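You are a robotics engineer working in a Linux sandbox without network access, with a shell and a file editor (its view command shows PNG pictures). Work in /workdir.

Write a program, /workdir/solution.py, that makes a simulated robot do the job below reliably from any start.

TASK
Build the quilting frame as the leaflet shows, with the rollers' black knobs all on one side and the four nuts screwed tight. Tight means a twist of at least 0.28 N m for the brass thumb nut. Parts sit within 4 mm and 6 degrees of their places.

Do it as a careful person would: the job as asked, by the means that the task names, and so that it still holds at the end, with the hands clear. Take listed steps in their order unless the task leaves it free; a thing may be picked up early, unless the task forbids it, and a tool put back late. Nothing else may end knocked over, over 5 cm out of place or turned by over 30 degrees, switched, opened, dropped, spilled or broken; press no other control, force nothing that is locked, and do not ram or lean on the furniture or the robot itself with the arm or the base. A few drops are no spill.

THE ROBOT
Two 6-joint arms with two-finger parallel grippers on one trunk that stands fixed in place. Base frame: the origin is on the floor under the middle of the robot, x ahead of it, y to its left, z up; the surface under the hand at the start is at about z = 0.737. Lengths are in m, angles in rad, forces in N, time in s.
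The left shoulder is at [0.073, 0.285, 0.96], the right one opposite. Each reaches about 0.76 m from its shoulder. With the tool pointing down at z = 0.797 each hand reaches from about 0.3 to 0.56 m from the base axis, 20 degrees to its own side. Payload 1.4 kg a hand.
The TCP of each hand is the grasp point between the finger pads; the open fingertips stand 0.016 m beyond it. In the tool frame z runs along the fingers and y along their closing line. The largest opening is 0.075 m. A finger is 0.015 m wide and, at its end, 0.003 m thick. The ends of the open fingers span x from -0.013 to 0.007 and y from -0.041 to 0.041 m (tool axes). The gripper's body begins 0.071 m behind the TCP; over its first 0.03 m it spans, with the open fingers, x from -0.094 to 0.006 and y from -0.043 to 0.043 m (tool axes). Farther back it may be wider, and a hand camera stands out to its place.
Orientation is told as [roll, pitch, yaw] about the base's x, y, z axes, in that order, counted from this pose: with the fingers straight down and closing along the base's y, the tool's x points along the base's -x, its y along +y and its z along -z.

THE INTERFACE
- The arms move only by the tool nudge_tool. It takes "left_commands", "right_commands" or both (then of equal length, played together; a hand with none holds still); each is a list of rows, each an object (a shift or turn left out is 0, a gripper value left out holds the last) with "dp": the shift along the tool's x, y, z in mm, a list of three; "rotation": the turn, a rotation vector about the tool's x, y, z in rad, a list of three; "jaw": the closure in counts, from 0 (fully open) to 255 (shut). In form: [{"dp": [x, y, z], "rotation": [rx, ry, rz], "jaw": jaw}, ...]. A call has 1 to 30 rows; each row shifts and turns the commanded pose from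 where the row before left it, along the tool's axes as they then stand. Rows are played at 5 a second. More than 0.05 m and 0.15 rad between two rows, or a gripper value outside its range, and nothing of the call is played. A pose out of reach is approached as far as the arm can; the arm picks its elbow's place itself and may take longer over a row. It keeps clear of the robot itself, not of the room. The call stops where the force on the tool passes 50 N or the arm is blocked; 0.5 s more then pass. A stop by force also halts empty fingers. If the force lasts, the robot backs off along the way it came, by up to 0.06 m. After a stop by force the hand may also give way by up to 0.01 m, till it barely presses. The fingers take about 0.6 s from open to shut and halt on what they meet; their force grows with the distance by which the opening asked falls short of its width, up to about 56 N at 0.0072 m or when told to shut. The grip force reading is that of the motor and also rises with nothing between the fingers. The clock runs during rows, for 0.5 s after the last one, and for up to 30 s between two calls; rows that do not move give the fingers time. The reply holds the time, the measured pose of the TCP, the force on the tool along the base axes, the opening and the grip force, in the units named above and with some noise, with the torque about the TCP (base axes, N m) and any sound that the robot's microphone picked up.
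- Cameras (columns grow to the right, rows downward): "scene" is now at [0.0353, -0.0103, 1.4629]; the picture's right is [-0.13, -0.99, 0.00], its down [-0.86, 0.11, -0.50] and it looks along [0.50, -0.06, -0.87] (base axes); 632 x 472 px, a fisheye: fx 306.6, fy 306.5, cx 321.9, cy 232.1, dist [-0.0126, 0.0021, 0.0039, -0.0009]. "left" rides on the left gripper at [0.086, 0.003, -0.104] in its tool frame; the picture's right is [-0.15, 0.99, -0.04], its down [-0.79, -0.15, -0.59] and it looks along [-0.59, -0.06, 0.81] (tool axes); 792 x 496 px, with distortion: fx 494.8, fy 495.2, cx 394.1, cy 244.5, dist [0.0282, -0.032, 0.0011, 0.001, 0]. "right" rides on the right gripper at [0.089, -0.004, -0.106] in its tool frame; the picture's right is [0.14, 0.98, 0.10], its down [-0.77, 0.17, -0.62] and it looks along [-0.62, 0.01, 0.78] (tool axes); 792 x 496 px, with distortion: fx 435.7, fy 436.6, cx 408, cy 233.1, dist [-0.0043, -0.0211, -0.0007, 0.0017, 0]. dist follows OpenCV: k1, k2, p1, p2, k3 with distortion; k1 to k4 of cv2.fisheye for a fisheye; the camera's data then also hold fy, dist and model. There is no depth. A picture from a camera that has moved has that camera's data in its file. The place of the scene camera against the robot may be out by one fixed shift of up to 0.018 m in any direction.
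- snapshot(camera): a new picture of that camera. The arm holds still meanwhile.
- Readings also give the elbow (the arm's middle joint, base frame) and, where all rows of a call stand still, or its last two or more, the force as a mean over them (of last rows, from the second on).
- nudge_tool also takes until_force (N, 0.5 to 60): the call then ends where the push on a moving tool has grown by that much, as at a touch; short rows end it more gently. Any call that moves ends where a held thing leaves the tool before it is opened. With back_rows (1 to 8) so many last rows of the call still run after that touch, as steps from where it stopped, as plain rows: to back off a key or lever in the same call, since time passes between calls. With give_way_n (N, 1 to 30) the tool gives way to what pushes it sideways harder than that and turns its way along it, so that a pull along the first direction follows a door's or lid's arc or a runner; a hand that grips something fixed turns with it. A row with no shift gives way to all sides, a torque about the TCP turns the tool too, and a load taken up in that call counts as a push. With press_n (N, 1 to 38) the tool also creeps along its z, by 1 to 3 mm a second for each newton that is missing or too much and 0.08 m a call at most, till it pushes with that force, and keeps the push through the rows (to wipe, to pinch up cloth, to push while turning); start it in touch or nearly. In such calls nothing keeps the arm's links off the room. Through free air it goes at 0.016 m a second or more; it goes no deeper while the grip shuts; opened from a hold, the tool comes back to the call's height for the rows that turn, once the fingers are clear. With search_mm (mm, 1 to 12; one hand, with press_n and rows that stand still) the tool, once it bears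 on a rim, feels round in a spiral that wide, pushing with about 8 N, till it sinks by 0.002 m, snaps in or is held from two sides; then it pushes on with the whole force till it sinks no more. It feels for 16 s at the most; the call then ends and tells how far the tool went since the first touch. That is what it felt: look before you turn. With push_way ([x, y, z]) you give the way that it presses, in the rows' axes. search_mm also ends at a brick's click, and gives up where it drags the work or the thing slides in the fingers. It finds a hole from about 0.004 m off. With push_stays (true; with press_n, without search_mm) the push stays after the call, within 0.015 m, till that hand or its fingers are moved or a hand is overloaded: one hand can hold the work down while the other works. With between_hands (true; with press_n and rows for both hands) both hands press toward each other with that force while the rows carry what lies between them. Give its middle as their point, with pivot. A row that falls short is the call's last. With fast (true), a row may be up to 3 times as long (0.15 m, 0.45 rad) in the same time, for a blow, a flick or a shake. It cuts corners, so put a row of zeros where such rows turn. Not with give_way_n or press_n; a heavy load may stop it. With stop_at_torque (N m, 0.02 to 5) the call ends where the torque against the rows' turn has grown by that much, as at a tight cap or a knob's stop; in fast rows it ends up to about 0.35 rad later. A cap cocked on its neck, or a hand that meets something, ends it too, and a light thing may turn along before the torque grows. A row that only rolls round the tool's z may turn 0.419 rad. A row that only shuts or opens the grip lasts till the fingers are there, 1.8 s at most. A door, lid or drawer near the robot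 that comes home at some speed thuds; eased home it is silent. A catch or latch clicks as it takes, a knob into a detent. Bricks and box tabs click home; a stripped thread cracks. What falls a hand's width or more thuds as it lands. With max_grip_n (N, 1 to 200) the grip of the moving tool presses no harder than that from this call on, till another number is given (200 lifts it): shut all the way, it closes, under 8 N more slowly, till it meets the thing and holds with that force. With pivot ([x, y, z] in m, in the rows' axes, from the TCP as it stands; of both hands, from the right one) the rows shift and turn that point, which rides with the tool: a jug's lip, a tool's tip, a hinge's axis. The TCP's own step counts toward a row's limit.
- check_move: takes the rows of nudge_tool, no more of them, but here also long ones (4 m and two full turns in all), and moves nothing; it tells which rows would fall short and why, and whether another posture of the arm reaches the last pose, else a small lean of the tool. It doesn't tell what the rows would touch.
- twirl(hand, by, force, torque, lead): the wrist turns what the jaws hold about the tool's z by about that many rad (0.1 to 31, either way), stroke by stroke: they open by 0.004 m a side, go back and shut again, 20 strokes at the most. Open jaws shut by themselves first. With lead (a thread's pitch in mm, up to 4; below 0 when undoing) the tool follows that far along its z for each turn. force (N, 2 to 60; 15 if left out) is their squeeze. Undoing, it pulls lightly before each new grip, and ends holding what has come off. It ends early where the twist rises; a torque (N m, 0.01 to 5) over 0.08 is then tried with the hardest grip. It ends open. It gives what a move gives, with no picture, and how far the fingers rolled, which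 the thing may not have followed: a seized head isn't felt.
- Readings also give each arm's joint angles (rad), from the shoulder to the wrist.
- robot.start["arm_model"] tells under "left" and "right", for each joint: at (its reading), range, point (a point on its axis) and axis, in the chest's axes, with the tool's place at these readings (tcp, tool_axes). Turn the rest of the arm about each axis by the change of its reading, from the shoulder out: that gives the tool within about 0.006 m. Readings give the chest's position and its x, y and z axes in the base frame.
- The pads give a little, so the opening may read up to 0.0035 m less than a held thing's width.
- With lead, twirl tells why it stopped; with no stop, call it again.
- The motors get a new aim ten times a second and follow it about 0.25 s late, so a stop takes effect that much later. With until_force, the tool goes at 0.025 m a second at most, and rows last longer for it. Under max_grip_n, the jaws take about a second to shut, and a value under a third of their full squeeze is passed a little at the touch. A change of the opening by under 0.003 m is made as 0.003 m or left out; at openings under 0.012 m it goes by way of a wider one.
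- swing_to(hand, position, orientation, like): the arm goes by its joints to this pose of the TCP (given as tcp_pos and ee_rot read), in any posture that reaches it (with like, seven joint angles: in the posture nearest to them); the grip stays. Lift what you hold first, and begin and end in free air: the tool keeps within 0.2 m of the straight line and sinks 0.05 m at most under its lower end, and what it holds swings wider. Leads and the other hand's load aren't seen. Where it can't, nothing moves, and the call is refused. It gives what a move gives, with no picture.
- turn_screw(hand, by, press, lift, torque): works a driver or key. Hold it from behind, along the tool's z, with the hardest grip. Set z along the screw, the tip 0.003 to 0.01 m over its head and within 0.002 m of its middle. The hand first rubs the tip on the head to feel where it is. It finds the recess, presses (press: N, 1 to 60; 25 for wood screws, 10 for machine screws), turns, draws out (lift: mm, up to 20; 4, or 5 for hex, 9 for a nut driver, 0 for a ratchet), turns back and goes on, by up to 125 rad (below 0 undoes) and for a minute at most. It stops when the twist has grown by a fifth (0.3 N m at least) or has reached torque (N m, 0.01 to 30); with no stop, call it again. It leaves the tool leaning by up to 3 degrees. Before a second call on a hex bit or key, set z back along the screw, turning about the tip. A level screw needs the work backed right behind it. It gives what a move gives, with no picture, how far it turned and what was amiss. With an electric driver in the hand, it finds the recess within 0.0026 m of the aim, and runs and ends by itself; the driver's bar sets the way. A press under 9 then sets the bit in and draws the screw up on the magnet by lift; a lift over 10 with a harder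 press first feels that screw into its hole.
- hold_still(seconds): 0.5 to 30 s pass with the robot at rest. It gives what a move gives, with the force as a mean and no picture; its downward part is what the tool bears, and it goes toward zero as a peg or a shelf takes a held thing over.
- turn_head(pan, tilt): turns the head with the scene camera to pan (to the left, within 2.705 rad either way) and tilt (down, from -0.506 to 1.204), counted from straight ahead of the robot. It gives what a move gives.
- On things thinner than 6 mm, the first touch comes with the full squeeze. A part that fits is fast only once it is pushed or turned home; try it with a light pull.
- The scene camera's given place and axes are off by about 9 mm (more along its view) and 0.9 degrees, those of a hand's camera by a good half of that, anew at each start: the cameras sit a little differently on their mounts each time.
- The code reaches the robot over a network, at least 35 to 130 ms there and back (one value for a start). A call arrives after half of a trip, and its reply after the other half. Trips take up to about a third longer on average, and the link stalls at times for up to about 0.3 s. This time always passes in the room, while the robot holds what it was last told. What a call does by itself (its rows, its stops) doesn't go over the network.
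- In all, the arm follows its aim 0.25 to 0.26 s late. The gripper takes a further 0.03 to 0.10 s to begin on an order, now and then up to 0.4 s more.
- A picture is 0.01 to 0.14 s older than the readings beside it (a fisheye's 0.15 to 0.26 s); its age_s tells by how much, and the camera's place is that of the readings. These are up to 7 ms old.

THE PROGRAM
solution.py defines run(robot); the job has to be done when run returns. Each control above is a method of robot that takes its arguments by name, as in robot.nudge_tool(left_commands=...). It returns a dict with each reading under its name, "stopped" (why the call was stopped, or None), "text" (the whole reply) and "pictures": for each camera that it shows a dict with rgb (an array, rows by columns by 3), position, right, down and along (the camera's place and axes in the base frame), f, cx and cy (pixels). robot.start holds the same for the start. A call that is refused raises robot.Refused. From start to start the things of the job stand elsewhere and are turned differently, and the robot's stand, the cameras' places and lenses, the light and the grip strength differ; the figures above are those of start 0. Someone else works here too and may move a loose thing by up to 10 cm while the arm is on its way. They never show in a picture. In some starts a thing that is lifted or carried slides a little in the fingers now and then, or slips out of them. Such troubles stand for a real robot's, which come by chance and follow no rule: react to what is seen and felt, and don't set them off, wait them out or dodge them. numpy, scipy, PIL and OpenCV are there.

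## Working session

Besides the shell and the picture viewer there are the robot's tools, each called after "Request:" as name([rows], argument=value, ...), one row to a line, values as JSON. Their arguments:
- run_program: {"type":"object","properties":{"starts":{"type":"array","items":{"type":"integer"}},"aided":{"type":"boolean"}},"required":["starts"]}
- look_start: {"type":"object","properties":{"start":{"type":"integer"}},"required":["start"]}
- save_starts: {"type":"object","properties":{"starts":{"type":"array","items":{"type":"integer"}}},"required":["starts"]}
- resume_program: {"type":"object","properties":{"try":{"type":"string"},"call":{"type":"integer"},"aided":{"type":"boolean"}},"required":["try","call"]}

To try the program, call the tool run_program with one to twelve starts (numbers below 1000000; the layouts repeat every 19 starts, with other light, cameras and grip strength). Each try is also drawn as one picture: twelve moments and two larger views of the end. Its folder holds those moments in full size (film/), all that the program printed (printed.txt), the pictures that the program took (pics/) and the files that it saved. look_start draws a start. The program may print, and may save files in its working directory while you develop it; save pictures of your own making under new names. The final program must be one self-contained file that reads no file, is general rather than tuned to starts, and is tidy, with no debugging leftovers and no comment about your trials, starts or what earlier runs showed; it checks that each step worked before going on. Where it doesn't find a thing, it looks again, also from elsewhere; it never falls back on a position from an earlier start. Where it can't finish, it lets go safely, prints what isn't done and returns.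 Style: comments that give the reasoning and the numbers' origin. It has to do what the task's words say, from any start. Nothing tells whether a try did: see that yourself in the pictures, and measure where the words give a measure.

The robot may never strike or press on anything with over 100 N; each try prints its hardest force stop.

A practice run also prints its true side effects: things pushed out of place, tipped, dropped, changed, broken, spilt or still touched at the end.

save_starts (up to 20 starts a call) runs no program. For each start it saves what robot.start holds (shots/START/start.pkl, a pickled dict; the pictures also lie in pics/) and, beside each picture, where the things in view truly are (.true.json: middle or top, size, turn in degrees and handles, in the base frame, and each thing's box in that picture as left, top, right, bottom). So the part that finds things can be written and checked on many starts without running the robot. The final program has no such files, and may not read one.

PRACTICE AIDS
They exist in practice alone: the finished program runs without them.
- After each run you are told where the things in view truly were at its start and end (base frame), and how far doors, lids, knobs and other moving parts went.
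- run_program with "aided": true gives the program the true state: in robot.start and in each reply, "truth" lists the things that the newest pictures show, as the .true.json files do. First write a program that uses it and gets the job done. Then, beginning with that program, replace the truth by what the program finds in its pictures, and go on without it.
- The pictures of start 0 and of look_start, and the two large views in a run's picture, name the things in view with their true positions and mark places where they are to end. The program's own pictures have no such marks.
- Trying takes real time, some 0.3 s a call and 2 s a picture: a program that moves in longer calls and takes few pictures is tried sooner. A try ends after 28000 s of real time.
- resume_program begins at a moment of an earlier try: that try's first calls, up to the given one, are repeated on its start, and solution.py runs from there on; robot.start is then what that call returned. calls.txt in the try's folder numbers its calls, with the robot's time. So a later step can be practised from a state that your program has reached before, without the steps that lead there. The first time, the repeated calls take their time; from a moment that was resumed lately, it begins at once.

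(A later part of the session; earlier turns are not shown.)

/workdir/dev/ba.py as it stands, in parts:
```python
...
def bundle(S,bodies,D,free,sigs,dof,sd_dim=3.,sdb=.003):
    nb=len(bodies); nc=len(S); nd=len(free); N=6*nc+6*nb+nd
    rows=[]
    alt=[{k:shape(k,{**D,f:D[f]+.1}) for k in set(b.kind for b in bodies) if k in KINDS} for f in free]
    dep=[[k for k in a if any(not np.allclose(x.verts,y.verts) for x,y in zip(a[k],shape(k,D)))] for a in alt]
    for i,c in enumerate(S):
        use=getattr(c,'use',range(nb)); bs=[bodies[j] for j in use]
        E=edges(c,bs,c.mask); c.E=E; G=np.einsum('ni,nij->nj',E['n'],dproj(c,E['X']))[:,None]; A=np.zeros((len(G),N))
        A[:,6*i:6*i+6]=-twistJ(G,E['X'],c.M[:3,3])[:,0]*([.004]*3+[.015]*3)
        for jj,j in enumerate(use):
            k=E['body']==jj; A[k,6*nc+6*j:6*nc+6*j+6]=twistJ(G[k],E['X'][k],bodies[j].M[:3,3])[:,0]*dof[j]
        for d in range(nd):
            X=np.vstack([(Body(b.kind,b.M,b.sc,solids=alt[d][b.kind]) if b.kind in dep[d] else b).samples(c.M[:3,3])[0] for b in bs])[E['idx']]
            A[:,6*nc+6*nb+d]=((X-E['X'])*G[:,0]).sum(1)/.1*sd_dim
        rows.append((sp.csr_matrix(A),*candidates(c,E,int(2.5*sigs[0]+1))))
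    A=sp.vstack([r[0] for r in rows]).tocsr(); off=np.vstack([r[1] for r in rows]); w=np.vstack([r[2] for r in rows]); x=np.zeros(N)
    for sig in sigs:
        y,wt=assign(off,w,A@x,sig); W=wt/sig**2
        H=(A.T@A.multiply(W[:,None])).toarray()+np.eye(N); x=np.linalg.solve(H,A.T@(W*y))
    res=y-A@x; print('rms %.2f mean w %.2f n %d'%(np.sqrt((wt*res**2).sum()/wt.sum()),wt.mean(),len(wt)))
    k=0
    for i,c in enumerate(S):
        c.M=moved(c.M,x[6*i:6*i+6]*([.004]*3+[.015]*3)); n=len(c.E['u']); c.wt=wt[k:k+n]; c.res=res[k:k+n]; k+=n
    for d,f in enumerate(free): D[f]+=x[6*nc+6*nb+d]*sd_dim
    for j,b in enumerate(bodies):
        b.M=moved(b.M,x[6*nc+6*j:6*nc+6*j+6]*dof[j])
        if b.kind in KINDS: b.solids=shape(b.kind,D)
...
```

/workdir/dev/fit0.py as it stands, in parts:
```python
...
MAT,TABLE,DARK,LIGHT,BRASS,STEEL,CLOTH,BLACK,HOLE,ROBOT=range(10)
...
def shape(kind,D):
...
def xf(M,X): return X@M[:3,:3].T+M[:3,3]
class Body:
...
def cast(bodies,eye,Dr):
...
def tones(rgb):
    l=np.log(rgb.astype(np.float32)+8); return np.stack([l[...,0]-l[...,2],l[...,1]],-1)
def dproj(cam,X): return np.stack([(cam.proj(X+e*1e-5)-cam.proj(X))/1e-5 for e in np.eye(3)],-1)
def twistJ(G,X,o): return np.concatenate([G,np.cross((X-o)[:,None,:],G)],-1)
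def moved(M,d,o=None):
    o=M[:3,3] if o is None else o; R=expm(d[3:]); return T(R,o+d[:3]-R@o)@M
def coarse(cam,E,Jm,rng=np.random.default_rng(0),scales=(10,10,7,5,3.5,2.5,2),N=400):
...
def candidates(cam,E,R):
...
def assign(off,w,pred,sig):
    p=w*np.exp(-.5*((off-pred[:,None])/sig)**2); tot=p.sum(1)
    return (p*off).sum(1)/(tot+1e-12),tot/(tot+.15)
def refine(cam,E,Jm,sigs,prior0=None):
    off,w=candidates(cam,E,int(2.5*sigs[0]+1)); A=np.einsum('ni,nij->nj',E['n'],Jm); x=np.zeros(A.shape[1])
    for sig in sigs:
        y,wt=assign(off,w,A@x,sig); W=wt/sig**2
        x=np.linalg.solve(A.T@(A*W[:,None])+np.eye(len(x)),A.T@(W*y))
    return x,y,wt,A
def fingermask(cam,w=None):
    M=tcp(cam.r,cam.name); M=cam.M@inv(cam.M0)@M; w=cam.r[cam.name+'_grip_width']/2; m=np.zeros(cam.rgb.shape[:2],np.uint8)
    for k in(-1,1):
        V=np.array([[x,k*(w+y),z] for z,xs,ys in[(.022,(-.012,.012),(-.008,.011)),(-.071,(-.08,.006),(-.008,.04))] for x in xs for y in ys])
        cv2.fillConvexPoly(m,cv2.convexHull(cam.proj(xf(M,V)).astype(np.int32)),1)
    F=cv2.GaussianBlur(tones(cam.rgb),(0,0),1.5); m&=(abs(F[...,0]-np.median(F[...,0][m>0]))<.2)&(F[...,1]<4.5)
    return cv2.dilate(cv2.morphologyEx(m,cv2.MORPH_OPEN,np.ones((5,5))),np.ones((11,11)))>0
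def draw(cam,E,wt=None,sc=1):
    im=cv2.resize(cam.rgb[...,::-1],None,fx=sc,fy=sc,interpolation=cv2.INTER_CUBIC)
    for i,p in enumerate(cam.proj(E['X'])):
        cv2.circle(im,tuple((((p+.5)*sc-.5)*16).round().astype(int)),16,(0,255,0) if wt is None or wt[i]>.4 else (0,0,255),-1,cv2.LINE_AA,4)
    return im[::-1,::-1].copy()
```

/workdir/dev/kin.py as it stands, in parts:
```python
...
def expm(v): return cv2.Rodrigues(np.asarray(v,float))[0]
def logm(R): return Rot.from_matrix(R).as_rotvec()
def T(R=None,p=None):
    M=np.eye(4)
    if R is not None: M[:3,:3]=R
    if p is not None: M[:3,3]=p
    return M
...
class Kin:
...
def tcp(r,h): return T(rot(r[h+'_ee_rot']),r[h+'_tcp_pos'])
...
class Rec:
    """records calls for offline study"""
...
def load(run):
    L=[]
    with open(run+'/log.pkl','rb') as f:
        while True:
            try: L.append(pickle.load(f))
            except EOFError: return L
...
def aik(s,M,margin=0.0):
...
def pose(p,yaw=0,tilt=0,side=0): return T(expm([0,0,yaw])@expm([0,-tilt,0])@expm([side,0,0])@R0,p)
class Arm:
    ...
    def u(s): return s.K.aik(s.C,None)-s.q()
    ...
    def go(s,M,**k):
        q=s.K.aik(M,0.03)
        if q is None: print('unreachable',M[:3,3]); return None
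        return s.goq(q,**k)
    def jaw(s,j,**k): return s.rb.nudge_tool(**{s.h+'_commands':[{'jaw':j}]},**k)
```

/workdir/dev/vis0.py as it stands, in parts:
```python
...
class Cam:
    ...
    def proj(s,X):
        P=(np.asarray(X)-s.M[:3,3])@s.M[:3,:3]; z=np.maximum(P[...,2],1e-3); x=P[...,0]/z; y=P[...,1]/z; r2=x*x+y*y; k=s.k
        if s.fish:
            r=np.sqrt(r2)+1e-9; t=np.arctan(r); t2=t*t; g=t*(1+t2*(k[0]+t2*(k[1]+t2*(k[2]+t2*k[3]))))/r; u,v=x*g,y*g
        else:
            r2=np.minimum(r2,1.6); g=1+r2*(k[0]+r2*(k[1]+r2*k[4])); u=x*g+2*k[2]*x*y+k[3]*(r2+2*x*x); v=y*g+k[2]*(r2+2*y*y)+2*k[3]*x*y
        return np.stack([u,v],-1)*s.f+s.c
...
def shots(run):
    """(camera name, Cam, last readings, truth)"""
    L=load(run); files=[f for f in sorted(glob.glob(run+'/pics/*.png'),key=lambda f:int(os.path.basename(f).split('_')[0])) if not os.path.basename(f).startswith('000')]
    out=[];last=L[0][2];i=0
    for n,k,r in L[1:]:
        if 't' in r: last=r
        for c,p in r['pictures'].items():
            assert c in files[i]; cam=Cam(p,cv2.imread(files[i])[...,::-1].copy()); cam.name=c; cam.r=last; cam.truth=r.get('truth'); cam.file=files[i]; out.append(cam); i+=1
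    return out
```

```bash
cd /workdir && head -5 runs/006_start6/printed.txt; python3 - <<'EOF'
import sys; sys.path.insert(0,'/workdir/dev')
from kin import *
np.set_printoptions(precision=1,suppress=True,linewidth=150)
L=load('runs/006_start6'); h='left'
K=Kin(L[0][2],h); C=tcp(L[0][2],h); Q=[];QC=[];N=[]
for n,k,r in L[1:]:
    for c in k.get(h+'_commands',[]): C=C@T(expm(c.get('rotation',[0,0,0])),np.array(c.get('dp',[0,0,0]))/1000)
    Q.append(K.aik(tcp(r,h),None));QC.append(K.aik(C,None));N.append(len(k.get(h+'_commands',[])))
Q=np.array(Q)*1e3;QC=np.array(QC)*1e3;N=np.array(N)
c=(QC[1:]-Q[:-1])[55:];m=(Q[1:]-Q[:-1])[55:];n=N[56:]
im=np.full((600,1200,3),255,np.uint8)
for j in range(6):
    o=np.array([200+400*(j%3),150+300*(j//3)])
    for g in range(-40,41,10): cv2.line(im,o+[g*4,-130],o+[g*4,130],(220,)*3); cv2.line(im,o+[-190,g*5//2*2],o+[190,g*5//2*2],(220,)*3) if abs(g)<30 else 0
    for a,b,k in zip(c[:,j],m[:,j],n): cv2.circle(im,(o+[a*4,-b*5]).astype(int),2,(255,0,0) if k==1 else (0,0,255),-1)
    for s in(1,-1):
        k=(s*m[:,j]>3); u=(c-m)[k,j]; print(j,s,'%.1f +- %.1f'%(u.mean(),u.std()),end=' | ')
    print()
cv2.imwrite('pics/a.png',im)
EOF
```

```text
u [ -5.   20.9  14.8 -37.7  16.  -19.8]
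hold [ -4.6  21.3  13.9 -18.3  11.7 -12.6]
hold [ -4.6  21.3  13.9 -18.3  11.7 -12.6]
hold [ -4.6  21.3  13.9 -18.3  11.7 -12.6]
hold [ -4.6  21.3  13.9 -18.3  11.7 -12.6]
0 1 6.9 +- 2.7 | 0 -1 -3.5 +- 2.9 | 
1 1 25.3 +- 4.3 | 1 -1 -28.8 +- 4.3 | 
2 1 6.9 +- 13.6 | 2 -1 -21.5 +- 4.1 | 
3 1 17.2 +- 9.0 | 3 -1 -18.4 +- 9.8 | 
4 1 15.8 +- 3.3 | 4 -1 -14.6 +- 3.0 | 
5 1 16.6 +- 2.8 | 5 -1 -15.0 +- 2.7 | 
```

View /workdir/pics/a.png

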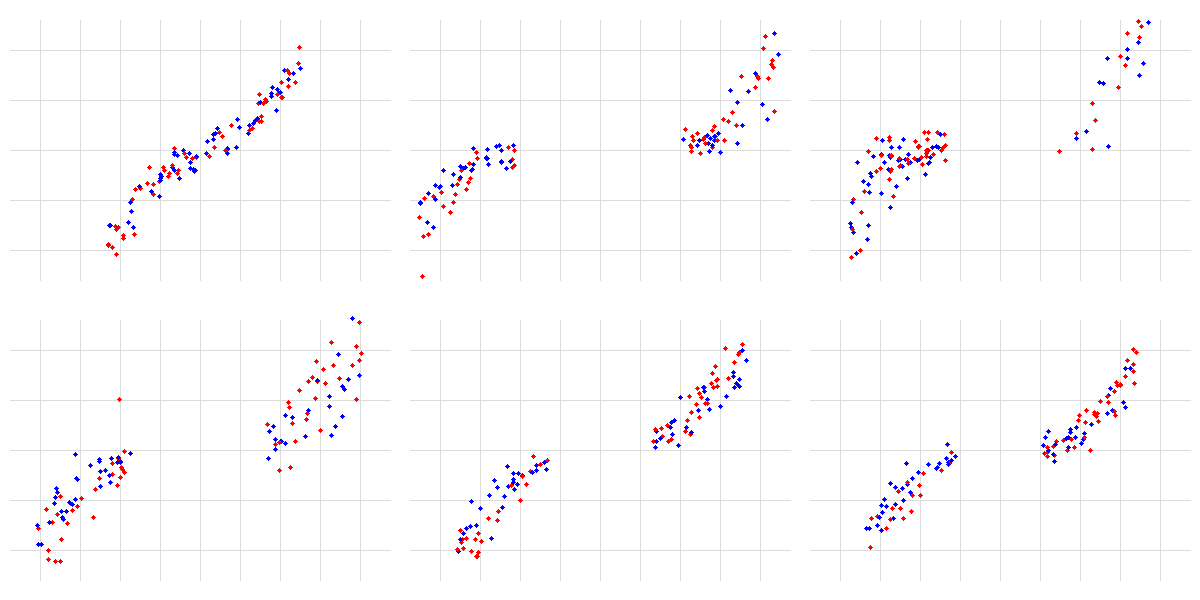

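```bash
cd /workdir && cat > solution.py <<'EOF'
import sys; sys.path.insert(0,'/workdir/dev')
from kin import *
def run(robot):
    robot=Rec(robot); L=Arm(robot,'left'); R=Arm(robot,'right')
    L.go(pose([0.33,0.15,0.95],0,0))
    R.go(pose([0.35,-0.08,1.10],1.35,0.62))
    for yaw,tilt,j in [(0,0,0),(0,0,170),(-0.8,0,170),(-1.57,0,170),(-1.57,0,0),(1.35,0,170),(1.35,0,0),(1.35,0,255)]:
        L.go(pose([0.38,0.17,0.93],yaw,tilt)); L.jaw(j); robot.hold_still(seconds=0.5); robot.snapshot(camera='right'); robot.snapshot(camera='left')
EOF
```

```text
(no output)
```

Request:
run_program(starts=[6])

```text
start 6: the program ran to its end; ended at 39 s after 42 calls; force stops 0; side effects: none; picture: runs/007_start6/film.png
truly, at the start (base frame, m): frame leg middle [0.38, -0.323, 0.812], turned 90.0 degrees; frame leg middle [0.448, -0.323, 0.812], turned 90.0 degrees; frame leg middle [0.515, -0.324, 0.812], turned 90.0 degrees; frame leg middle [0.583, -0.324, 0.812], turned 90.0 degrees; notched rail middle [0.477, 0.259, 0.755], turned -178.0 degrees; notched rail middle [0.316, 0.026, 0.746], turned -92.0 degrees; quilt roller middle [0.485, 0.438, 0.761], turned 0.0 degrees; quilt roller middle [0.485, 0.381, 0.761], turned 0.0 degrees; quilt roller middle [0.485, 0.323, 0.761], turned 0.0 degrees; keeper bar middle [0.518, -0.179, 0.75], turned -172.0 degrees; keeper bar middle [0.493, -0.274, 0.75], turned -180.0 degrees; brass thumb nut middle [0.348, 0.17, 0.751], turned 1.0 degrees; brass thumb nut middle [0.369, 0.12, 0.751], turned 64.0 degrees; brass thumb nut middle [0.374, 0.019, 0.751], turned -76.0 degrees; brass thumb nut middle [0.381, -0.042, 0.751], turned -154.0 degrees; project board middle [0.483, 0.057, 0.751], turned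 -90.0 degrees
truly, at the end (base frame, m): frame leg middle [0.38, -0.323, 0.812], turned 90.0 degrees; frame leg middle [0.448, -0.323, 0.812], turned 90.0 degrees; frame leg middle [0.515, -0.324, 0.812], turned 90.0 degrees; frame leg middle [0.583, -0.324, 0.812], turned 90.0 degrees; notched rail middle [0.477, 0.259, 0.755], turned -178.0 degrees; notched rail middle [0.316, 0.026, 0.746], turned -92.0 degrees; quilt roller middle [0.485, 0.438, 0.761], turned 0.0 degrees; quilt roller middle [0.485, 0.381, 0.761], turned 0.0 degrees; quilt roller middle [0.485, 0.323, 0.761], turned 0.0 degrees; keeper bar middle [0.518, -0.179, 0.75], turned -172.0 degrees; keeper bar middle [0.493, -0.274, 0.75], turned -180.0 degrees; brass thumb nut middle [0.348, 0.17, 0.751], turned 1.0 degrees; brass thumb nut middle [0.369, 0.12, 0.751], turned 64.0 degrees; brass thumb nut middle [0.374, 0.019, 0.751], turned -76.0 degrees; brass thumb nut middle [0.381, -0.042, 0.751], turned -154.0 degrees; project board middle [0.483, 0.057, 0.751], turned -90.0 degrees
```

```bash
cd /workdir && cat runs/007_start6/printed.txt; cat > dev/grip.py <<'EOF'
import sys; sys.path.insert(0,'/workdir/dev')
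from fit0 import *
S=[c for c in shots('/workdir/runs/007_start6') if c.name=='right']
ims=[]
for i,(a,b,o) in [(1,(0,2,-.012)),(4,(1,2,-.02)),(6,(1,2,-.02))]:
    c=S[i]; M=tcp(c.r,'left'); s=2.0
    g=np.stack(np.meshgrid(np.arange(-130,140,1/s),np.arange(-230,40,1/s)),-1)/1000
    X=np.full(g.shape[:2]+(3,),o); X[...,a]=g[...,0]; X[...,b]=g[...,1]
    im=cv2.remap(c.rgb[...,::-1],c.proj(xf(M,X)).astype(np.float32),None,cv2.INTER_CUBIC); im=(255*(im/255.)**.55).astype(np.uint8)
    for x in range(-120,140,20):
        for z in range(-220,40,20): cv2.circle(im,(int((x+130)*s),int((z+230)*s)),1 if x%100 or z%100 else 3,(0,0,255),-1)
    ims.append(im)
cv2.imwrite('/workdir/pics/a.png',np.hstack(ims))
EOF
python3 dev/grip.py
```

```text
(no output)
```

View /workdir/pics/a.png

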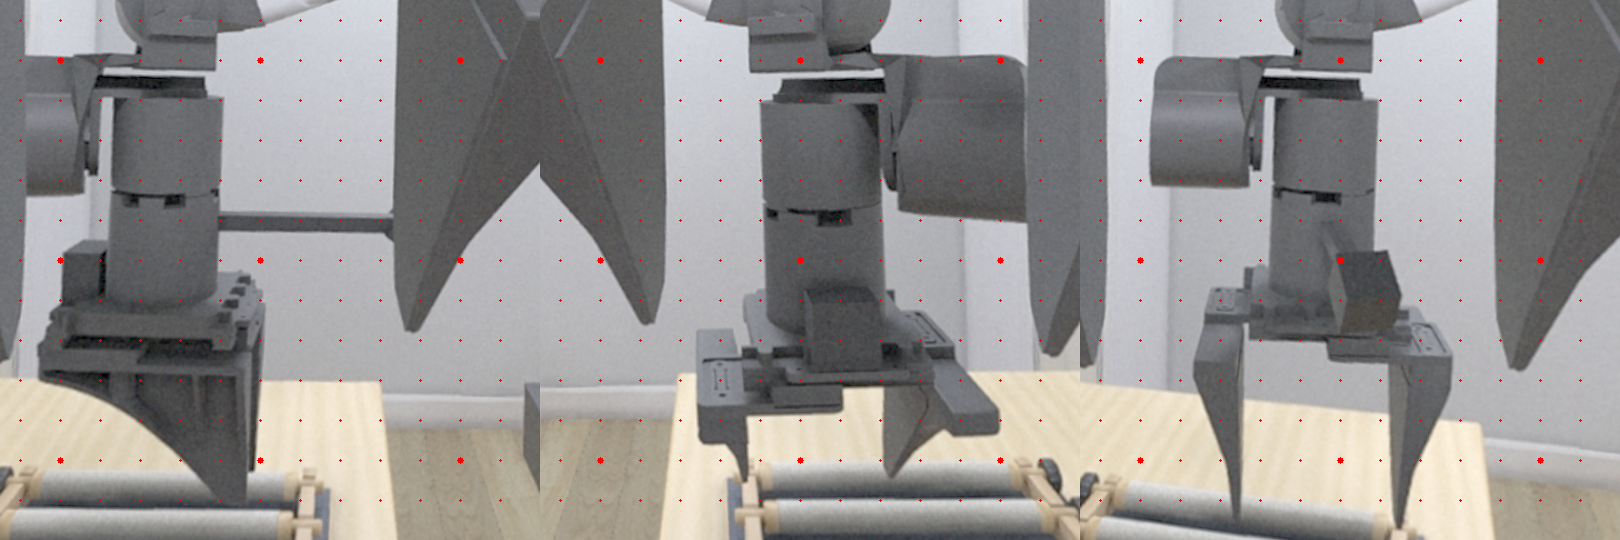

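```bash
cd /workdir && cat > dev/grip2.py <<'EOF'
import sys; sys.path.insert(0,'/workdir/dev')
from fit0 import *
S=[c for c in shots('/workdir/runs/007_start6') if c.name=='left']
ims=[]
for i in (4,1,7):
    c=S[i]; im=c.rgb[::-1,::-1,::-1]; im=(255*(im/255.)**.5).astype(np.uint8)
    ims.append(cv2.resize(im[0:300,(130 if i==4 else 270):(640 if i==4 else 480)],None,fx=1.8,fy=1.8,interpolation=cv2.INTER_CUBIC)); print(c.r['left_grip_width'])
cv2.imwrite('/workdir/pics/a.png',np.hstack(ims))
EOF
python3 dev/grip2.py
```

```text
0.0745
0.0252
0.0
```

View /workdir/pics/a.png

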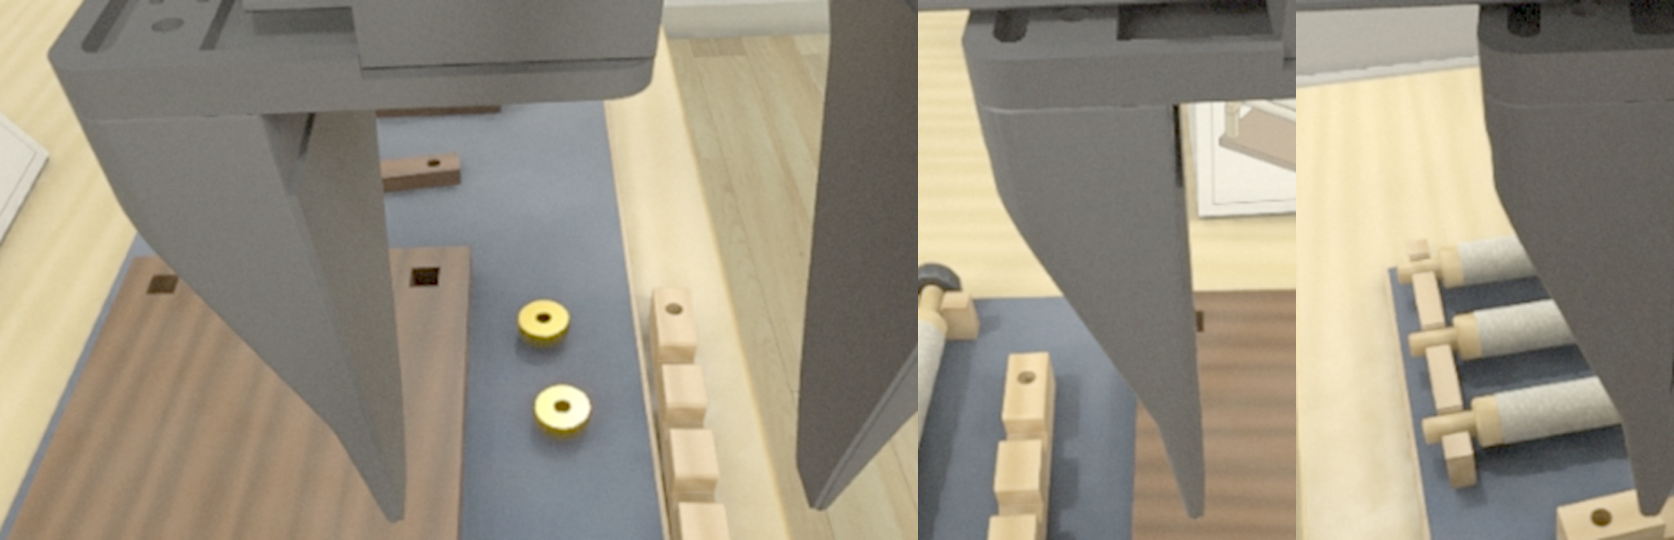

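```bash
cd /workdir && cat > dev/grip3.py <<'EOF'
import sys; sys.path.insert(0,'/workdir/dev')
from fit0 import *
from scipy.optimize import least_squares
np.set_printoptions(precision=1,suppress=True,linewidth=150)
S=[]
def add(c,r,h,g):
    c.M=inv(tcp(r,h))@c.M; c.M0=c.M.copy(); c.w=r[h+'_grip_width']*500; c.g=g; S.append(c)
for s in range(20):
    st=pickle.load(open(f'/workdir/shots/{s}/start.pkl','rb'))
    for j,h in enumerate(['left','right']): add(Cam(st['pictures'][h]),st,h,2*s+j)
for c in shots('/workdir/runs/007_start6'):
    if c.name=='left' and c.r['left_grip_width']>.01: add(c,c.r,'left',12)
# outer front edge (x,y,z) x4, heel edge x4
P0=np.array([[4,2,16],[4,6.5,-6],[4,22,-42],[4,23,-56],[-2,0,16],[-13,0,0],[-30,0,-20],[-50,0,-35]],float)
segs=[(0,1),(1,2),(2,3),(4,5),(5,6),(6,7)]
t=np.linspace(.15,.85,6)[:,None]
def pts(P,c):
    X=np.vstack([P[a]+t*(P[b]-P[a]) for a,b in segs]+[P[0]*[1,.5,1]]*3); Tn=np.vstack([np.tile(P[b]-P[a],(6,1)) for a,b in segs]+[[0,1,0]]*3)
    X=X+[0,c.w,0]; return np.vstack([X,X*[1,-1,1]])/1000,np.vstack([Tn,Tn*[1,-1,1]])/1000
def E_of(P,c):
    X,Tn=pts(P,c); u=c.proj(X); d=c.proj(X+Tn*.01)-u; d/=np.linalg.norm(d,axis=1)[:,None]; n=np.c_[-d[:,1],d[:,0]]
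    ctr=np.repeat(c.proj(np.array([[-5,c.w+5,-30],[-5,-c.w-5,-30]])/1000),len(u)//2,0); n*=np.sign(((u-ctr)*n).sum(1))[:,None]
    return dict(X=X,u=u,n=n,step=np.tile([0,1.],(len(u),1)),mats=np.tile([0,1],(len(u),1)))
P=P0.copy(); off=np.zeros((40,6)); sd=np.array([.003]*3+[.005]*3)
for c in S[:40]:
    E=E_of(P,c); off[c.g]=coarse(c,E,-twistJ(dproj(c,E['X']),E['X'],c.M[:3,3])*sd)
for sig in (5,3,2,1.5):
    obs=[]
    for c in S:
        c.M=moved(c.M0,off[c.g]*sd); E=E_of(P,c); o,w=candidates(c,E,12); y,wt=assign(o,w,0*o[:,0],sig); wt*=(E['u'][:,1]<488)&(E['u'][:,0]>5)&(E['u'][:,0]<786); obs.append((E['u']+y[:,None]*E['n'],E['n'],np.sqrt(wt))); c.E=E;c.wt=wt
    def res(x):
        P=x[:24].reshape(8,3); o=x[24:].reshape(40,6); R=[((P-P0)/np.array([[4,4,.1]]+[[4,4,6]]*3+[[4,.5,.1]]*4)).ravel(),o.ravel()]
        for c,(u,n,w) in zip(S,obs):
            c.M=moved(c.M0,o[c.g]*sd); R.append(((c.proj(pts(P,c)[0])-u)*n).sum(1)*w/1.)
        return np.concatenate(R)
    r=least_squares(res,np.r_[P.ravel(),off.ravel()],max_nfev=3,loss='soft_l1'); P=r.x[:24].reshape(8,3); off=r.x[24:].reshape(40,6); print(np.sqrt((r.fun[264:]**2).mean()))
print(P); o=off*sd*1000; print(o[:2],o.mean(0),o.std(0))
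cv2.imwrite('/workdir/pics/a.png',np.hstack([draw(S[i],S[i].E,S[i].wt)[:300] for i in (1,44)]))
EOF
time python3 dev/grip3.py
```

```text
2.972938312739936
2.280099904975463
1.6249018555009913
1.1474391234561852
[[  4.8   3.6  15.9]
 [  4.4   7.2  -7.8]
 [  3.8  22.2 -44.4]
 [  5.3  24.4 -55.9]
 [ -1.9  -0.2  16. ]
 [-14.5  -2.1   0.1]
 [-33.2   0.5 -19.7]
 [-50.3   1.7 -35. ]]
[[ 5.3 -1.  -0.6  0.9  0.5  1.1]
 [ 4.5  1.2  6.5 -0.1  1.9  0.7]] [-0.5  0.9 -1.2 -0.2 -0.7  0. ] [3.8 3.4 5.4 2.8 2.4 3.4]
real	0m10.289s
user	0m11.192s
sys	0m0.347s
```

View /workdir/pics/a.png

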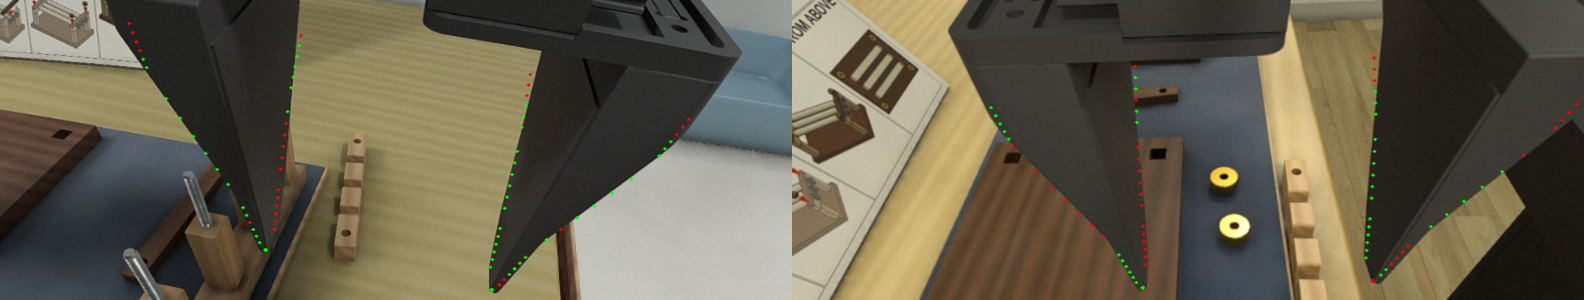

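```bash
cd /workdir && python3 - <<'EOF'
s=open('dev/grip3.py').read()
s=s[:s.index('# outer front')]+'''
P0=np.array([[[4,2.5,16],[4,6.5,-6],[4,22,-42],[4,23,-56],[-2,0,16],[-13,0,0],[-30,0,-20],[-50,0,-35]]]*2,float)
segs=[(0,1),(1,2),(2,3),(4,5),(5,6),(6,7)]
t=np.linspace(.15,.85,6)[:,None]
def pts(PP,c):
    A=[];B=[]
    for P,k in zip(PP,(1,-1)):
        X=np.vstack([P[a]+t*(P[b]-P[a]) for a,b in segs]+[P[0]*[1,.5,1]+P[4]*[0,.5,0]]*3); Tn=np.vstack([np.tile(P[b]-P[a],(6,1)) for a,b in segs]+[[0,1,0]]*3)
        A.append((X+[0,c.w,0])*[1,k,1]);B.append(Tn*[1,k,1])
    return np.vstack(A)/1000,np.vstack(B)/1000
def E_of(P,c):
    X,Tn=pts(P,c); u=c.proj(X); d=c.proj(X+Tn*.01)-u; d/=np.linalg.norm(d,axis=1)[:,None]; n=np.c_[-d[:,1],d[:,0]]
    ctr=np.repeat(c.proj(np.array([[-5,c.w+5,-30],[-5,-c.w-5,-30]])/1000),len(u)//2,0); n*=np.sign(((u-ctr)*n).sum(1))[:,None]
    return dict(X=X,u=u,n=n,step=np.tile([0,1.],(len(u),1)),mats=np.tile([0,0],(len(u),1)))
P=P0.copy(); off=np.zeros((40,6)); sd=np.array([.003,.003,.004]+[.005]*3)
for rnd in range(2):
  for c in S[:40]:
    best=-1
    for tr in range(4):
        c.M=moved(c.M0,(off[c.g] if tr==0 else np.random.randn(6)*[1,1,1,0,0,0])*sd)
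        E=E_of(P,c); c.M=moved(c.M,sd*coarse(c,E,-twistJ(dproj(c,E['X']),E['X'],c.M[:3,3])*sd))
        for sg in ([5,4,3,2],[2,1.5,1.5]):
            E=E_of(P,c); x,y,wt,A=refine(c,E,-twistJ(dproj(c,E['X']),E['X'],c.M[:3,3])*sd,sg); c.M=moved(c.M,x*sd)
        if wt.mean()>best: best=wt.mean(); o=np.r_[c.M[:3,3]-c.M0[:3,3],logm(c.M[:3,:3]@c.M0[:3,:3].T)]/sd
    off[c.g]=o
  for sig in (5,3,2,1.5):
    obs=[]
    for c in S:
        c.M=moved(c.M0,off[c.g]*sd); E=E_of(P,c); o,w=candidates(c,E,12); y,wt=assign(o,w,0*o[:,0],sig); wt*=(E['u'][:,1]<488)&(E['u'][:,0]>5)&(E['u'][:,0]<786); obs.append((E['u']+y[:,None]*E['n'],E['n'],np.sqrt(wt))); c.E=E;c.wt=wt
    def res(x):
        P=x[:48].reshape(2,8,3); o=x[48:].reshape(40,6); R=[((P-P0)/np.array([[4,4,.1]]+[[4,4,6]]*3+[[4,2,.1]]+[[4,2,4]]*3)).ravel(),o.ravel()]
        for c,(u,n,w) in zip(S,obs):
            c.M=moved(c.M0,o[c.g]*sd); R.append(((c.proj(pts(P,c)[0])-u)*n).sum(1)*w/1.)
        return np.concatenate(R)
    r=least_squares(res,np.r_[P.ravel(),off.ravel()],max_nfev=8,loss='soft_l1'); P=r.x[:48].reshape(2,8,3); off=r.x[48:].reshape(40,6); print(np.sqrt((r.fun[288:]**2).mean()),np.mean([c.wt.mean() for c in S]))
print(np.hstack(P)); o=off*sd*1000; print(o[:2],o.mean(0),o.std(0))
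cv2.imwrite('/workdir/pics/a.png',np.hstack([draw(S[i],S[i].E,S[i].wt)[:300] for i in (1,44)]))
'''
open('dev/grip3.py','w').write(s)
EOF
time python3 dev/grip3.py
```

```text
1.1116592184007088 0.8311911842699407
0.6275562318694989 0.8357139718845342
0.49489680901555066 0.8355922329543988
0.34213455370127593 0.8332459453410743
0.7279974235356488 0.8512594304621162
0.5811779192770028 0.818530421297112
0.42040702365788407 0.8230755933695731
0.36995293642741384 0.7677533052654556
[[  6.2   2.4  16.    6.4   2.8  16. ]
 [  6.1   7.1 -10.5   6.3   7.7 -10.8]
 [  5.4  23.1 -47.    5.8  22.1 -43.8]
 [  6.   23.6 -53.4   7.6  25.3 -57.9]
 [ -2.3  -0.9  16.   -4.8   0.2  16. ]
 [-17.4  -0.5   2.1 -17.2   0.2   2.8]
 [-34.    0.7 -16.  -34.8   1.6 -16.2]
 [-51.    2.  -33.4 -50.9   2.7 -34. ]]
[[ 4.8 -0.8  0.1  2.4  8.9  4.5]
 [ 4.9  0.   6.5 -7.6  6.9 -1.3]] [ 0.2  0.6 -0.1  0.7 -0.2  0.2] [4.1 3.5 5.9 5.6 4.3 4.3]
real	2m24.993s
user	2m38.789s
sys	0m0.582s
```

View /workdir/pics/a.png

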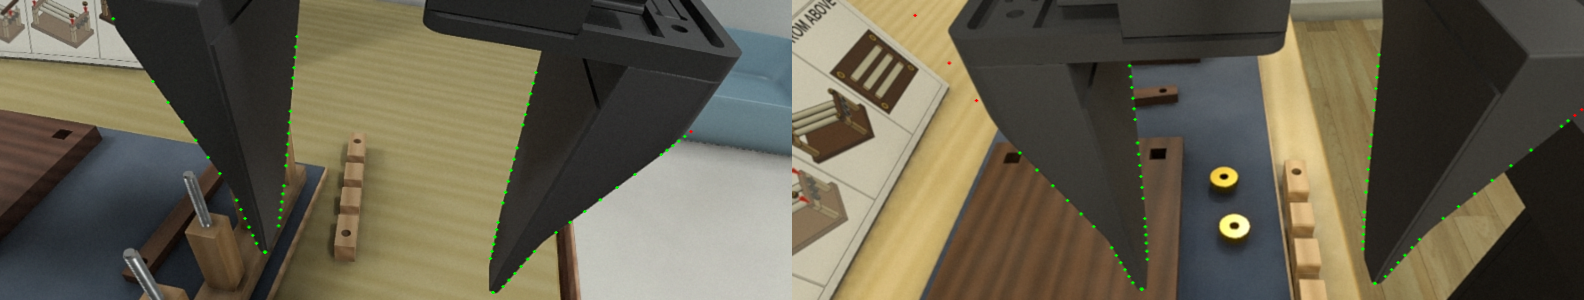

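```bash
cd /workdir && cat > dev/tone.py <<'EOF'
import sys; sys.path.insert(0,'/workdir/dev')
from ba import *
np.set_printoptions(precision=2,suppress=True,linewidth=170)
S=shots('/workdir/runs/005_start0')[:52]; Ms,D,B=pickle.load(open('/workdir/dev/ba5.pkl','rb'))
bodies=[Body(k,M,.95,D) for k,M in B]; R={}
u=np.stack(np.meshgrid(np.arange(5,790,5),np.arange(5,490,5)),-1).reshape(-1,2)
for c,M in list(zip(S,Ms))[::2]:
    c.M=M; m=fingermask(c)[u[:,1],u[:,0]]; d,w,mat,nor=cast(bodies,M[:3,3],c.ray(u)); F=tones(c.rgb)[u[:,1],u[:,0]]
    ref=np.median(F[(mat==MAT)&~m],0); R.setdefault('ref',[]).append(ref); R.setdefault('finger',[]).append(np.median(F[m],0)-ref)
    for k,n in enumerate('MAT TABLE DARK LIGHT BRASS STEEL CLOTH BLACK HOLE'.split()):
        for nm,s in(('top',nor[:,2]>.7),('side',nor[:,2]<.3)):
            j=(mat==k)&s&~m
            if j.sum()>4: R.setdefault(n+nm,[]).append(np.median(F[j],0)-ref)
for k,v in R.items(): print(k,np.mean(v,0),np.std(v,0))
# rectified scene views of the hard layouts
ims=[]
for s in (1,4,5,8,9,10,13,16):
    st=pickle.load(open(f'/workdir/shots/{s}/start.pkl','rb')); c=Cam(st['pictures']['scene'])
    th=json.load(open(f'/workdir/shots/{s}/pics/000_scene.true.json'))['things']; t=min([t for t in th if t['name'] in('notched rail','keeper bar')],key=lambda t:t['foot_top_z'][0])
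    g=np.stack(np.meshgrid(np.arange(.15,-.15,-.001),np.arange(.15,-.15,-.001),indexing='ij'),-1)
    X=np.dstack([g+t['centre'][:2],np.full(g.shape[:2],t['foot_top_z'][1])])
    ims.append(cv2.remap(c.rgb[...,::-1],c.proj(X).astype(np.float32),None,cv2.INTER_CUBIC))
cv2.imwrite('/workdir/pics/a.png',np.vstack([np.hstack(ims[:4]),np.hstack(ims[4:])]))
EOF
python3 dev/tone.py
```

```text
ref [-0.21  4.32] [0.04 0.13]
finger [ 0.29 -0.39] [0.03 0.15]
MATtop [0. 0.] [0. 0.]
TABLEtop [0.54 0.76] [0.09 0.13]
DARKtop [0.6  0.09] [0.05 0.13]
DARKside [ 0.53 -0.65] [0.11 0.2 ]
LIGHTtop [0.63 0.58] [0.04 0.18]
LIGHTside [0.72 0.02] [0.05 0.24]
BRASStop [1.14 0.65] [0.2  0.32]
BRASSside [ 1.09 -0.51] [0.11 0.08]
HOLEtop [ 0.77 -1.2 ] [0.07 0.14]
STEELside [0.21 0.24] [0.02 0.14]
CLOTHtop [0.34 0.64] [0.03 0.11]
CLOTHside [ 0.35 -0.14] [0.03 0.17]
BLACKtop [ 0.25 -0.32] [0.04 0.09]
BLACKside [ 0.46 -0.76] [0.08 0.13]
```

View /workdir/pics/a.png

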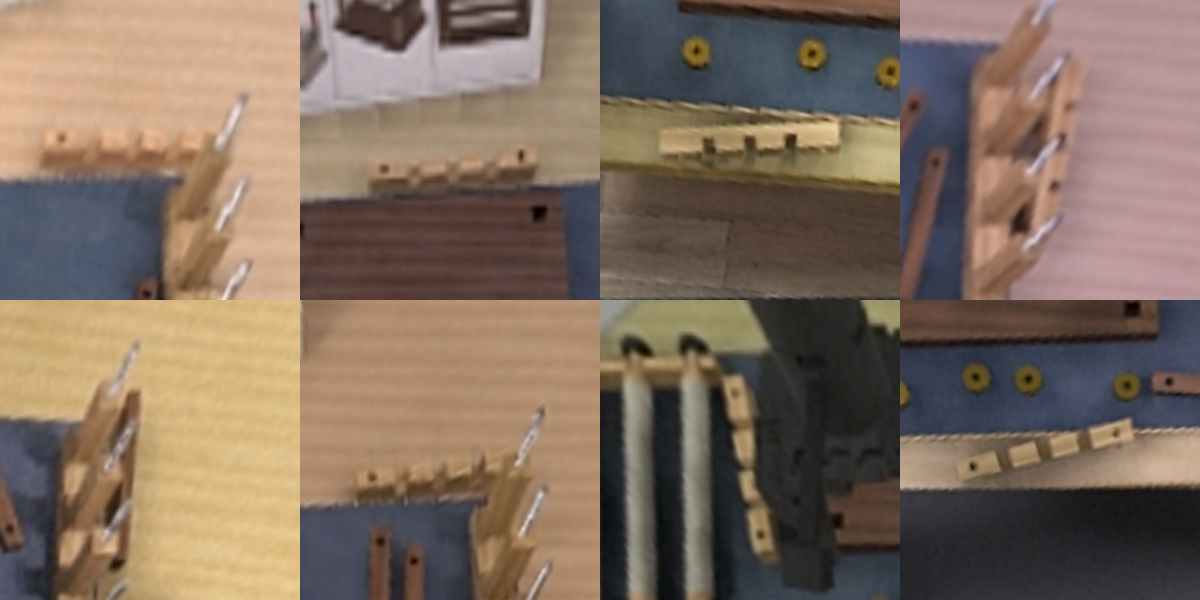

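```bash
mkdir -p /workdir/src && cd /workdir && cat > src/a_geom.py <<'EOF'
"""Builds the table frame for mini quilts: legs, rails, rollers, keeper bars, thumb nuts.

The arms' readings are centimetres and degrees off, while the parts fit with about a millimetre
of play.  So every picture is matched against a model of the kit, and one Kalman filter keeps
the parts' poses together with the errors of the arms and cameras.  The last millimetre of each
fit is found by touch, and each step is checked in a picture before the next begins.
"""
import itertools

import cv2
import numpy as np
from scipy.ndimage import gaussian_filter1d
from scipy.spatial import ConvexHull
from scipy.spatial.transform import Rotation

# ------------------------------------------------------------------------------------------
# Poses
# ------------------------------------------------------------------------------------------
MM = 0.001
DEG = np.pi / 180
EX, EY, EZ = np.eye(3)
DOWN = np.diag([-1.0, 1.0, -1.0])  # the tool's axes at roll = pitch = yaw = 0
norm = np.linalg.norm


def unit(v):
    return np.asarray(v, float) / (norm(v) + 1e-12)


def turn(vector):
    """Rotation matrix of a rotation vector."""
    return cv2.Rodrigues(np.array(vector, float))[0]


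def turn_of(R):
    """Rotation vector of a rotation matrix."""
    return Rotation.from_matrix(R[:3, :3]).as_rotvec()


def pose(R=None, p=None):
    M = np.eye(4)
    if R is not None:
        M[:3, :3] = R
    if p is not None:
        M[:3, 3] = p
    return M


def inverse(M):
    return pose(M[:3, :3].T, -M[:3, :3].T @ M[:3, 3])


def apply(M, points):
    return np.asarray(points) @ M[:3, :3].T + M[:3, 3]


def shifted(M, d):
    return pose(M[:3, :3], M[:3, 3] + d)


def turned(M, vector, about):
    """M turned about a point, both given in M's parent frame."""
    R = turn(vector)
    return pose(R, about - R @ about) @ M


def nudged(M, twist):
    """M shifted by twist[:3] and turned by twist[3:] about its own origin."""
    return pose(turn(twist[3:]) @ M[:3, :3], M[:3, 3] + twist[:3])


def difference(A, B):
    """The twist that nudges B into A."""
    return np.r_[A[:3, 3] - B[:3, 3], turn_of(A[:3, :3] @ B[:3, :3].T)]


def flat(p, yaw=0.0):
    return pose(turn(EZ * yaw), p)


def yaw_of(M):
    return np.arctan2(M[1, 0], M[0, 0])


def tool_pose(p, yaw=0.0, tilt=0.0, lean=0.0):
    """Tool pose: tilt swings the fingers away from the camera's side, lean along the jaws."""
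    return pose(turn(EZ * yaw) @ turn(-EY * tilt) @ turn(EX * lean) @ DOWN, p)


def lever(r, R=np.eye(3)):
    """6 x 6 map from a twist in the axes R to the twist of a point r away, in base axes."""
    M = np.zeros((6, 6))
    M[:3, :3] = M[3:, 3:] = R
    M[:3, 3:] = np.array([[0, r[2], -r[1]], [-r[2], 0, r[0]], [r[1], -r[0], 0]]) @ R
    return M


# ------------------------------------------------------------------------------------------
# Shapes
# ------------------------------------------------------------------------------------------
MAT, TABLE, DARK, LIGHT, BRASS, STEEL, CLOTH, BLACK, HOLE, FINGER, UNKNOWN = range(11)
# Warmth log(R/B) and lightness log(G) of each material's upper face, counted from the blue
# mat.  Only their steps across an edge are used, which colour cast and exposure don't change.
TONES = np.array([[0, 0], [.55, .8], [.6, .1], [.67, .65], [1.15, .55], [.22, .8], [.34, .65],
                  [.27, -.35], [.72, -1.0], [.28, -.45], [0, 0]])
SIDE_SHADE = 0.6  # how much lower the lightness of an upright face is

# The kit in mm, measured from pictures, at its largest size; the filter finds each kit's scale.
BASE_SIZE = (200, 316, 20)
SOCKET_X, SOCKET_Y, SOCKET = 75, 132, 16.5
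LEG_SIDE, LEG_BODY, TENON, STUD = 24, 70, 16, 48
BAR_LENGTH, BAR_WIDTH, RAIL_HEIGHT, KEEPER_HEIGHT = 184, 20, 24, 12
NOTCH_PITCH, NOTCH_WIDTH, NOTCH_DEPTH = 42, 13.3, 12.4
ROLLER_DIAMETER, AXLE, KNOB = 25, 11, 28
NUT_DIAMETER, NUT_HEIGHT, NUT_HEAD = 27, 14, 10
BOARD_SIZE = (320, 859, 10)
RACK_Y, RACK_PITCH, RACK_HEIGHT = -395.5, 70, 20
CRADLE_Y, CRADLE_PITCH, CRADLE_AXIS = 338, 60, 18


class Solid:
    """A convex piece of a body, with sample points along its edges."""

    def __init__(self, corners, material, points, tangents, axis=None):
        planes = ConvexHull(corners).equations
        self.planes = planes[np.unique(planes.round(6), axis=0, return_index=True)[1]]
        self.corners, self.material = corners, material
        self.points, self.tangents = points, tangents
        self.axis = axis  # of a cylinder
        self.middle = (corners.max(0) + corners.min(0)) / 2
        self.half = (corners.max(0) - corners.min(0)) / 2


def fractions(length):
    """Where to sample an edge; short edges get denser samples, as they fix a part lengthwise."""
    n = int(np.clip(1.6 * np.sqrt(length / MM), 2, 40))
    return np.arange(1, n + 1)[:, None] / (n + 1)


def block(corners, material):
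    """A solid with a box's eight corners (mm), listed like binary numbers."""
    corners = np.array(corners, float) * MM
    points, tangents = [], []
    for i, bit in itertools.product(range(8), (1, 2, 4)):
        if not i & bit:
            along = corners[i + bit] - corners[i]
            points.append(corners[i] + fractions(norm(along)) * along)
            tangents.append(np.tile(unit(along), (len(points[-1]), 1)))
    return Solid(corners, material, np.vstack(points), np.vstack(tangents))


def box(middle, size, material):
    signs = np.array(list(itertools.product((-.5, .5), repeat=3)))
    return block(np.add(middle, signs * size), material)


def rod(middle, axis, length, diameter, material):
    E, angles = np.eye(3), np.arange(20) * np.pi / 10
    radial = np.outer(np.cos(angles), E[axis - 2]) + np.outer(np.sin(angles), E[axis - 1])
    rims = np.vstack([middle + radial * diameter / 2 + E[axis] * length * k for k in (-.5, .5)])
    tangents = np.tile(np.cross(E[axis], radial), (2, 1))
    return Solid(rims * MM, material, rims * MM, tangents, axis)


def teeth(length, pitch, gap):
    """Middle and length of the four teeth that three notches leave of a bar."""
    ends = [-length / 2, *(k * pitch + s * gap for k in (-1, 0, 1) for s in (-.5, .5)), length / 2]
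    return [((a + b) / 2, b - a) for a, b in zip(ends[::2], ends[1::2])]


def bores(height):
    """Holes are drawn as dark plugs that stand a hair proud."""
    return [rod([x, 0, 0], 2, height + .02, 9, HOLE) for x in (-SOCKET_X, SOCKET_X)]


def kit_shapes():
    """Origins: board and base on their top, a leg at its shoulder, the others in the middle."""
    length, width, thick = BOARD_SIZE
    board = [box([0, 0, -thick / 2 - .1], [length, width, thick - .2], UNKNOWN),
             box([0, 0, -.5], [length - 6, width - 6, 1], MAT),
             box([0, 0, -.6], [length, width, 1], TABLE),
             box([0, RACK_Y, RACK_HEIGHT / 2], [260, 36, RACK_HEIGHT], LIGHT)]
    for x in (-SOCKET_Y, SOCKET_Y):
        board.append(box([x, CRADLE_Y, 6], [16, 160, 12], LIGHT))
        board += [box([x, CRADLE_Y + y, 18], [16, size, 12], LIGHT)
                  for y, size in teeth(160, CRADLE_PITCH, 14)]
    base = [box([0, 0, -BASE_SIZE[2] / 2], BASE_SIZE, DARK)]
    base += [box([i * SOCKET_X, j * SOCKET_Y, -1], [SOCKET, SOCKET, 2.02], HOLE)
             for i in (-1, 1) for j in (-1, 1)]
    leg = [box([0, 0, LEG_BODY / 2], [LEG_SIDE, LEG_SIDE, LEG_BODY], LIGHT),
           box([0, 0, -TENON / 2], [15.5, 15.5, TENON], LIGHT),
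           rod([0, 0, LEG_BODY + STUD / 2], 2, STUD, 7.5, STEEL)]
    rail = [box([0, 0, -NOTCH_DEPTH / 2], [BAR_LENGTH, BAR_WIDTH, RAIL_HEIGHT - NOTCH_DEPTH], LIGHT)]
    rail += [box([x, 0, (RAIL_HEIGHT - NOTCH_DEPTH) / 2], [size, BAR_WIDTH, NOTCH_DEPTH], LIGHT)
             for x, size in teeth(BAR_LENGTH, NOTCH_PITCH, NOTCH_WIDTH)]
    keeper = [box([0, 0, 0], [BAR_LENGTH, BAR_WIDTH, KEEPER_HEIGHT], DARK)]
    roller = [rod([0, 0, 0], 0, 226, ROLLER_DIAMETER, CLOTH), rod([0, 0, 0], 0, 240, 24, LIGHT),
              rod([-5, 0, 0], 0, 292, AXLE, LIGHT), rod([145, 0, 0], 0, 12, KNOB, BLACK)]
    nut = [rod([0, 0, (NUT_HEIGHT - NUT_HEAD) / 2], 2, NUT_HEAD, NUT_DIAMETER, BRASS),
           rod([0, 0, -NUT_HEAD / 2], 2, NUT_HEIGHT - NUT_HEAD, 16, BRASS),
           rod([0, 0, 0], 2, NUT_HEIGHT + .02, 8.4, HOLE)]
    return dict(board=board, base=base, leg=leg, rail=rail + bores(RAIL_HEIGHT),
                keeper=keeper + bores(KEEPER_HEIGHT), roller=roller, nut=nut)


SHAPES = kit_shapes()

# A finger's sections in the tool frame (mm), measured from its outline in the hand pictures:
# z, the heel's x, how far the heel lies behind the pad's plane, and the thickness.  The edge
# toward the camera is straight, at FINGER_FRONT.
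FINGER_SECTIONS = [(16, -3, 0, 2.6), (-10.6, -28.8, .7, 7.4), (-45, -61, 3, 22.5), (-54, -94, 3, 24.5)]
FINGER_FRONT, FINGER_TIP = 7, 16


def finger_shapes(opening):
    solids, half = [], opening / MM / 2
    for side in (-1, 1):
        for i, pair in enumerate(zip(FINGER_SECTIONS, FINGER_SECTIONS[1:])):
            corners = [[x, side * (half + y), z] for z, heel, recess, thick in pair
                       for x, inner in ((heel, recess), (FINGER_FRONT, 0)) for y in (inner, thick)]
            solids.append(block(corners, FINGER if i < 2 else UNKNOWN))
    return solids + [box([-41, 0, -77], [106, 2 * half + 56, 50], UNKNOWN)]


class Body:
    """A rigid thing.  Its pose is kept relative to what carries it: board, base or hand."""

    def __init__(self, kind, slot=None, solids=None):
        self.kind, self.slot = kind, slot
        self.solids = SHAPES[kind] if solids is None else solids
        self.parent, self.relative = None, None  # None while its place is unknown
        self.pose, self.scale = np.eye(4), 1.0   # in the base frame; kept by World.refresh
        self.seat = None                         # where it sits in the frame, once it does
        self.match, self.seen = 0.0, 0.0         # edges found in the last picture: share, number

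    def samples(self, eye):
        """Edge points, their tangents and their solids' numbers, with cylinders' outlines."""
        eye = apply(inverse(self.pose), eye) / self.scale
        points, tangents, owner = [], [], []
        for i, solid in enumerate(self.solids):
            points.append(solid.points)
            tangents.append(solid.tangents)
            count = len(solid.points)
            if solid.axis is not None:
                axis, radius = np.eye(3)[solid.axis], solid.half[solid.axis - 1]
                length = 2 * solid.half[solid.axis]
                toward = (eye - solid.middle) * (1 - axis)
                sine = min(radius / (norm(toward) + 1e-9), .99)
                across = np.cross(axis, unit(toward)) * np.sqrt(1 - sine ** 2)
                line = solid.middle + (fractions(length) - .5) * length * axis
                for side in (-1, 1):
                    points.append(line + radius * (unit(toward) * sine + side * across))
                    tangents.append(np.tile(axis, (len(line), 1)))
                    count += len(line)
            owner.append(np.full(count, i))
        return (apply(self.pose, np.vstack(points) * self.scale),
                np.vstack(tangents) @ self.pose[:3, :3].T, np.concatenate(owner))


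def cast(bodies, eye, rays):
    """First hit of each ray: depth, owner (100 * body + solid), material and normal."""
    n = len(rays)
    depth, owner = np.full(n, 9.0), np.full(n, -1)
    material, normal = np.full(n, TABLE), np.tile(EZ, (n, 1))
    for b, body in enumerate(bodies):
        start = apply(inverse(body.pose), eye) / body.scale
        ways = rays @ body.pose[:3, :3] / body.scale + 1e-12
        corners = np.vstack([s.corners for s in body.solids])
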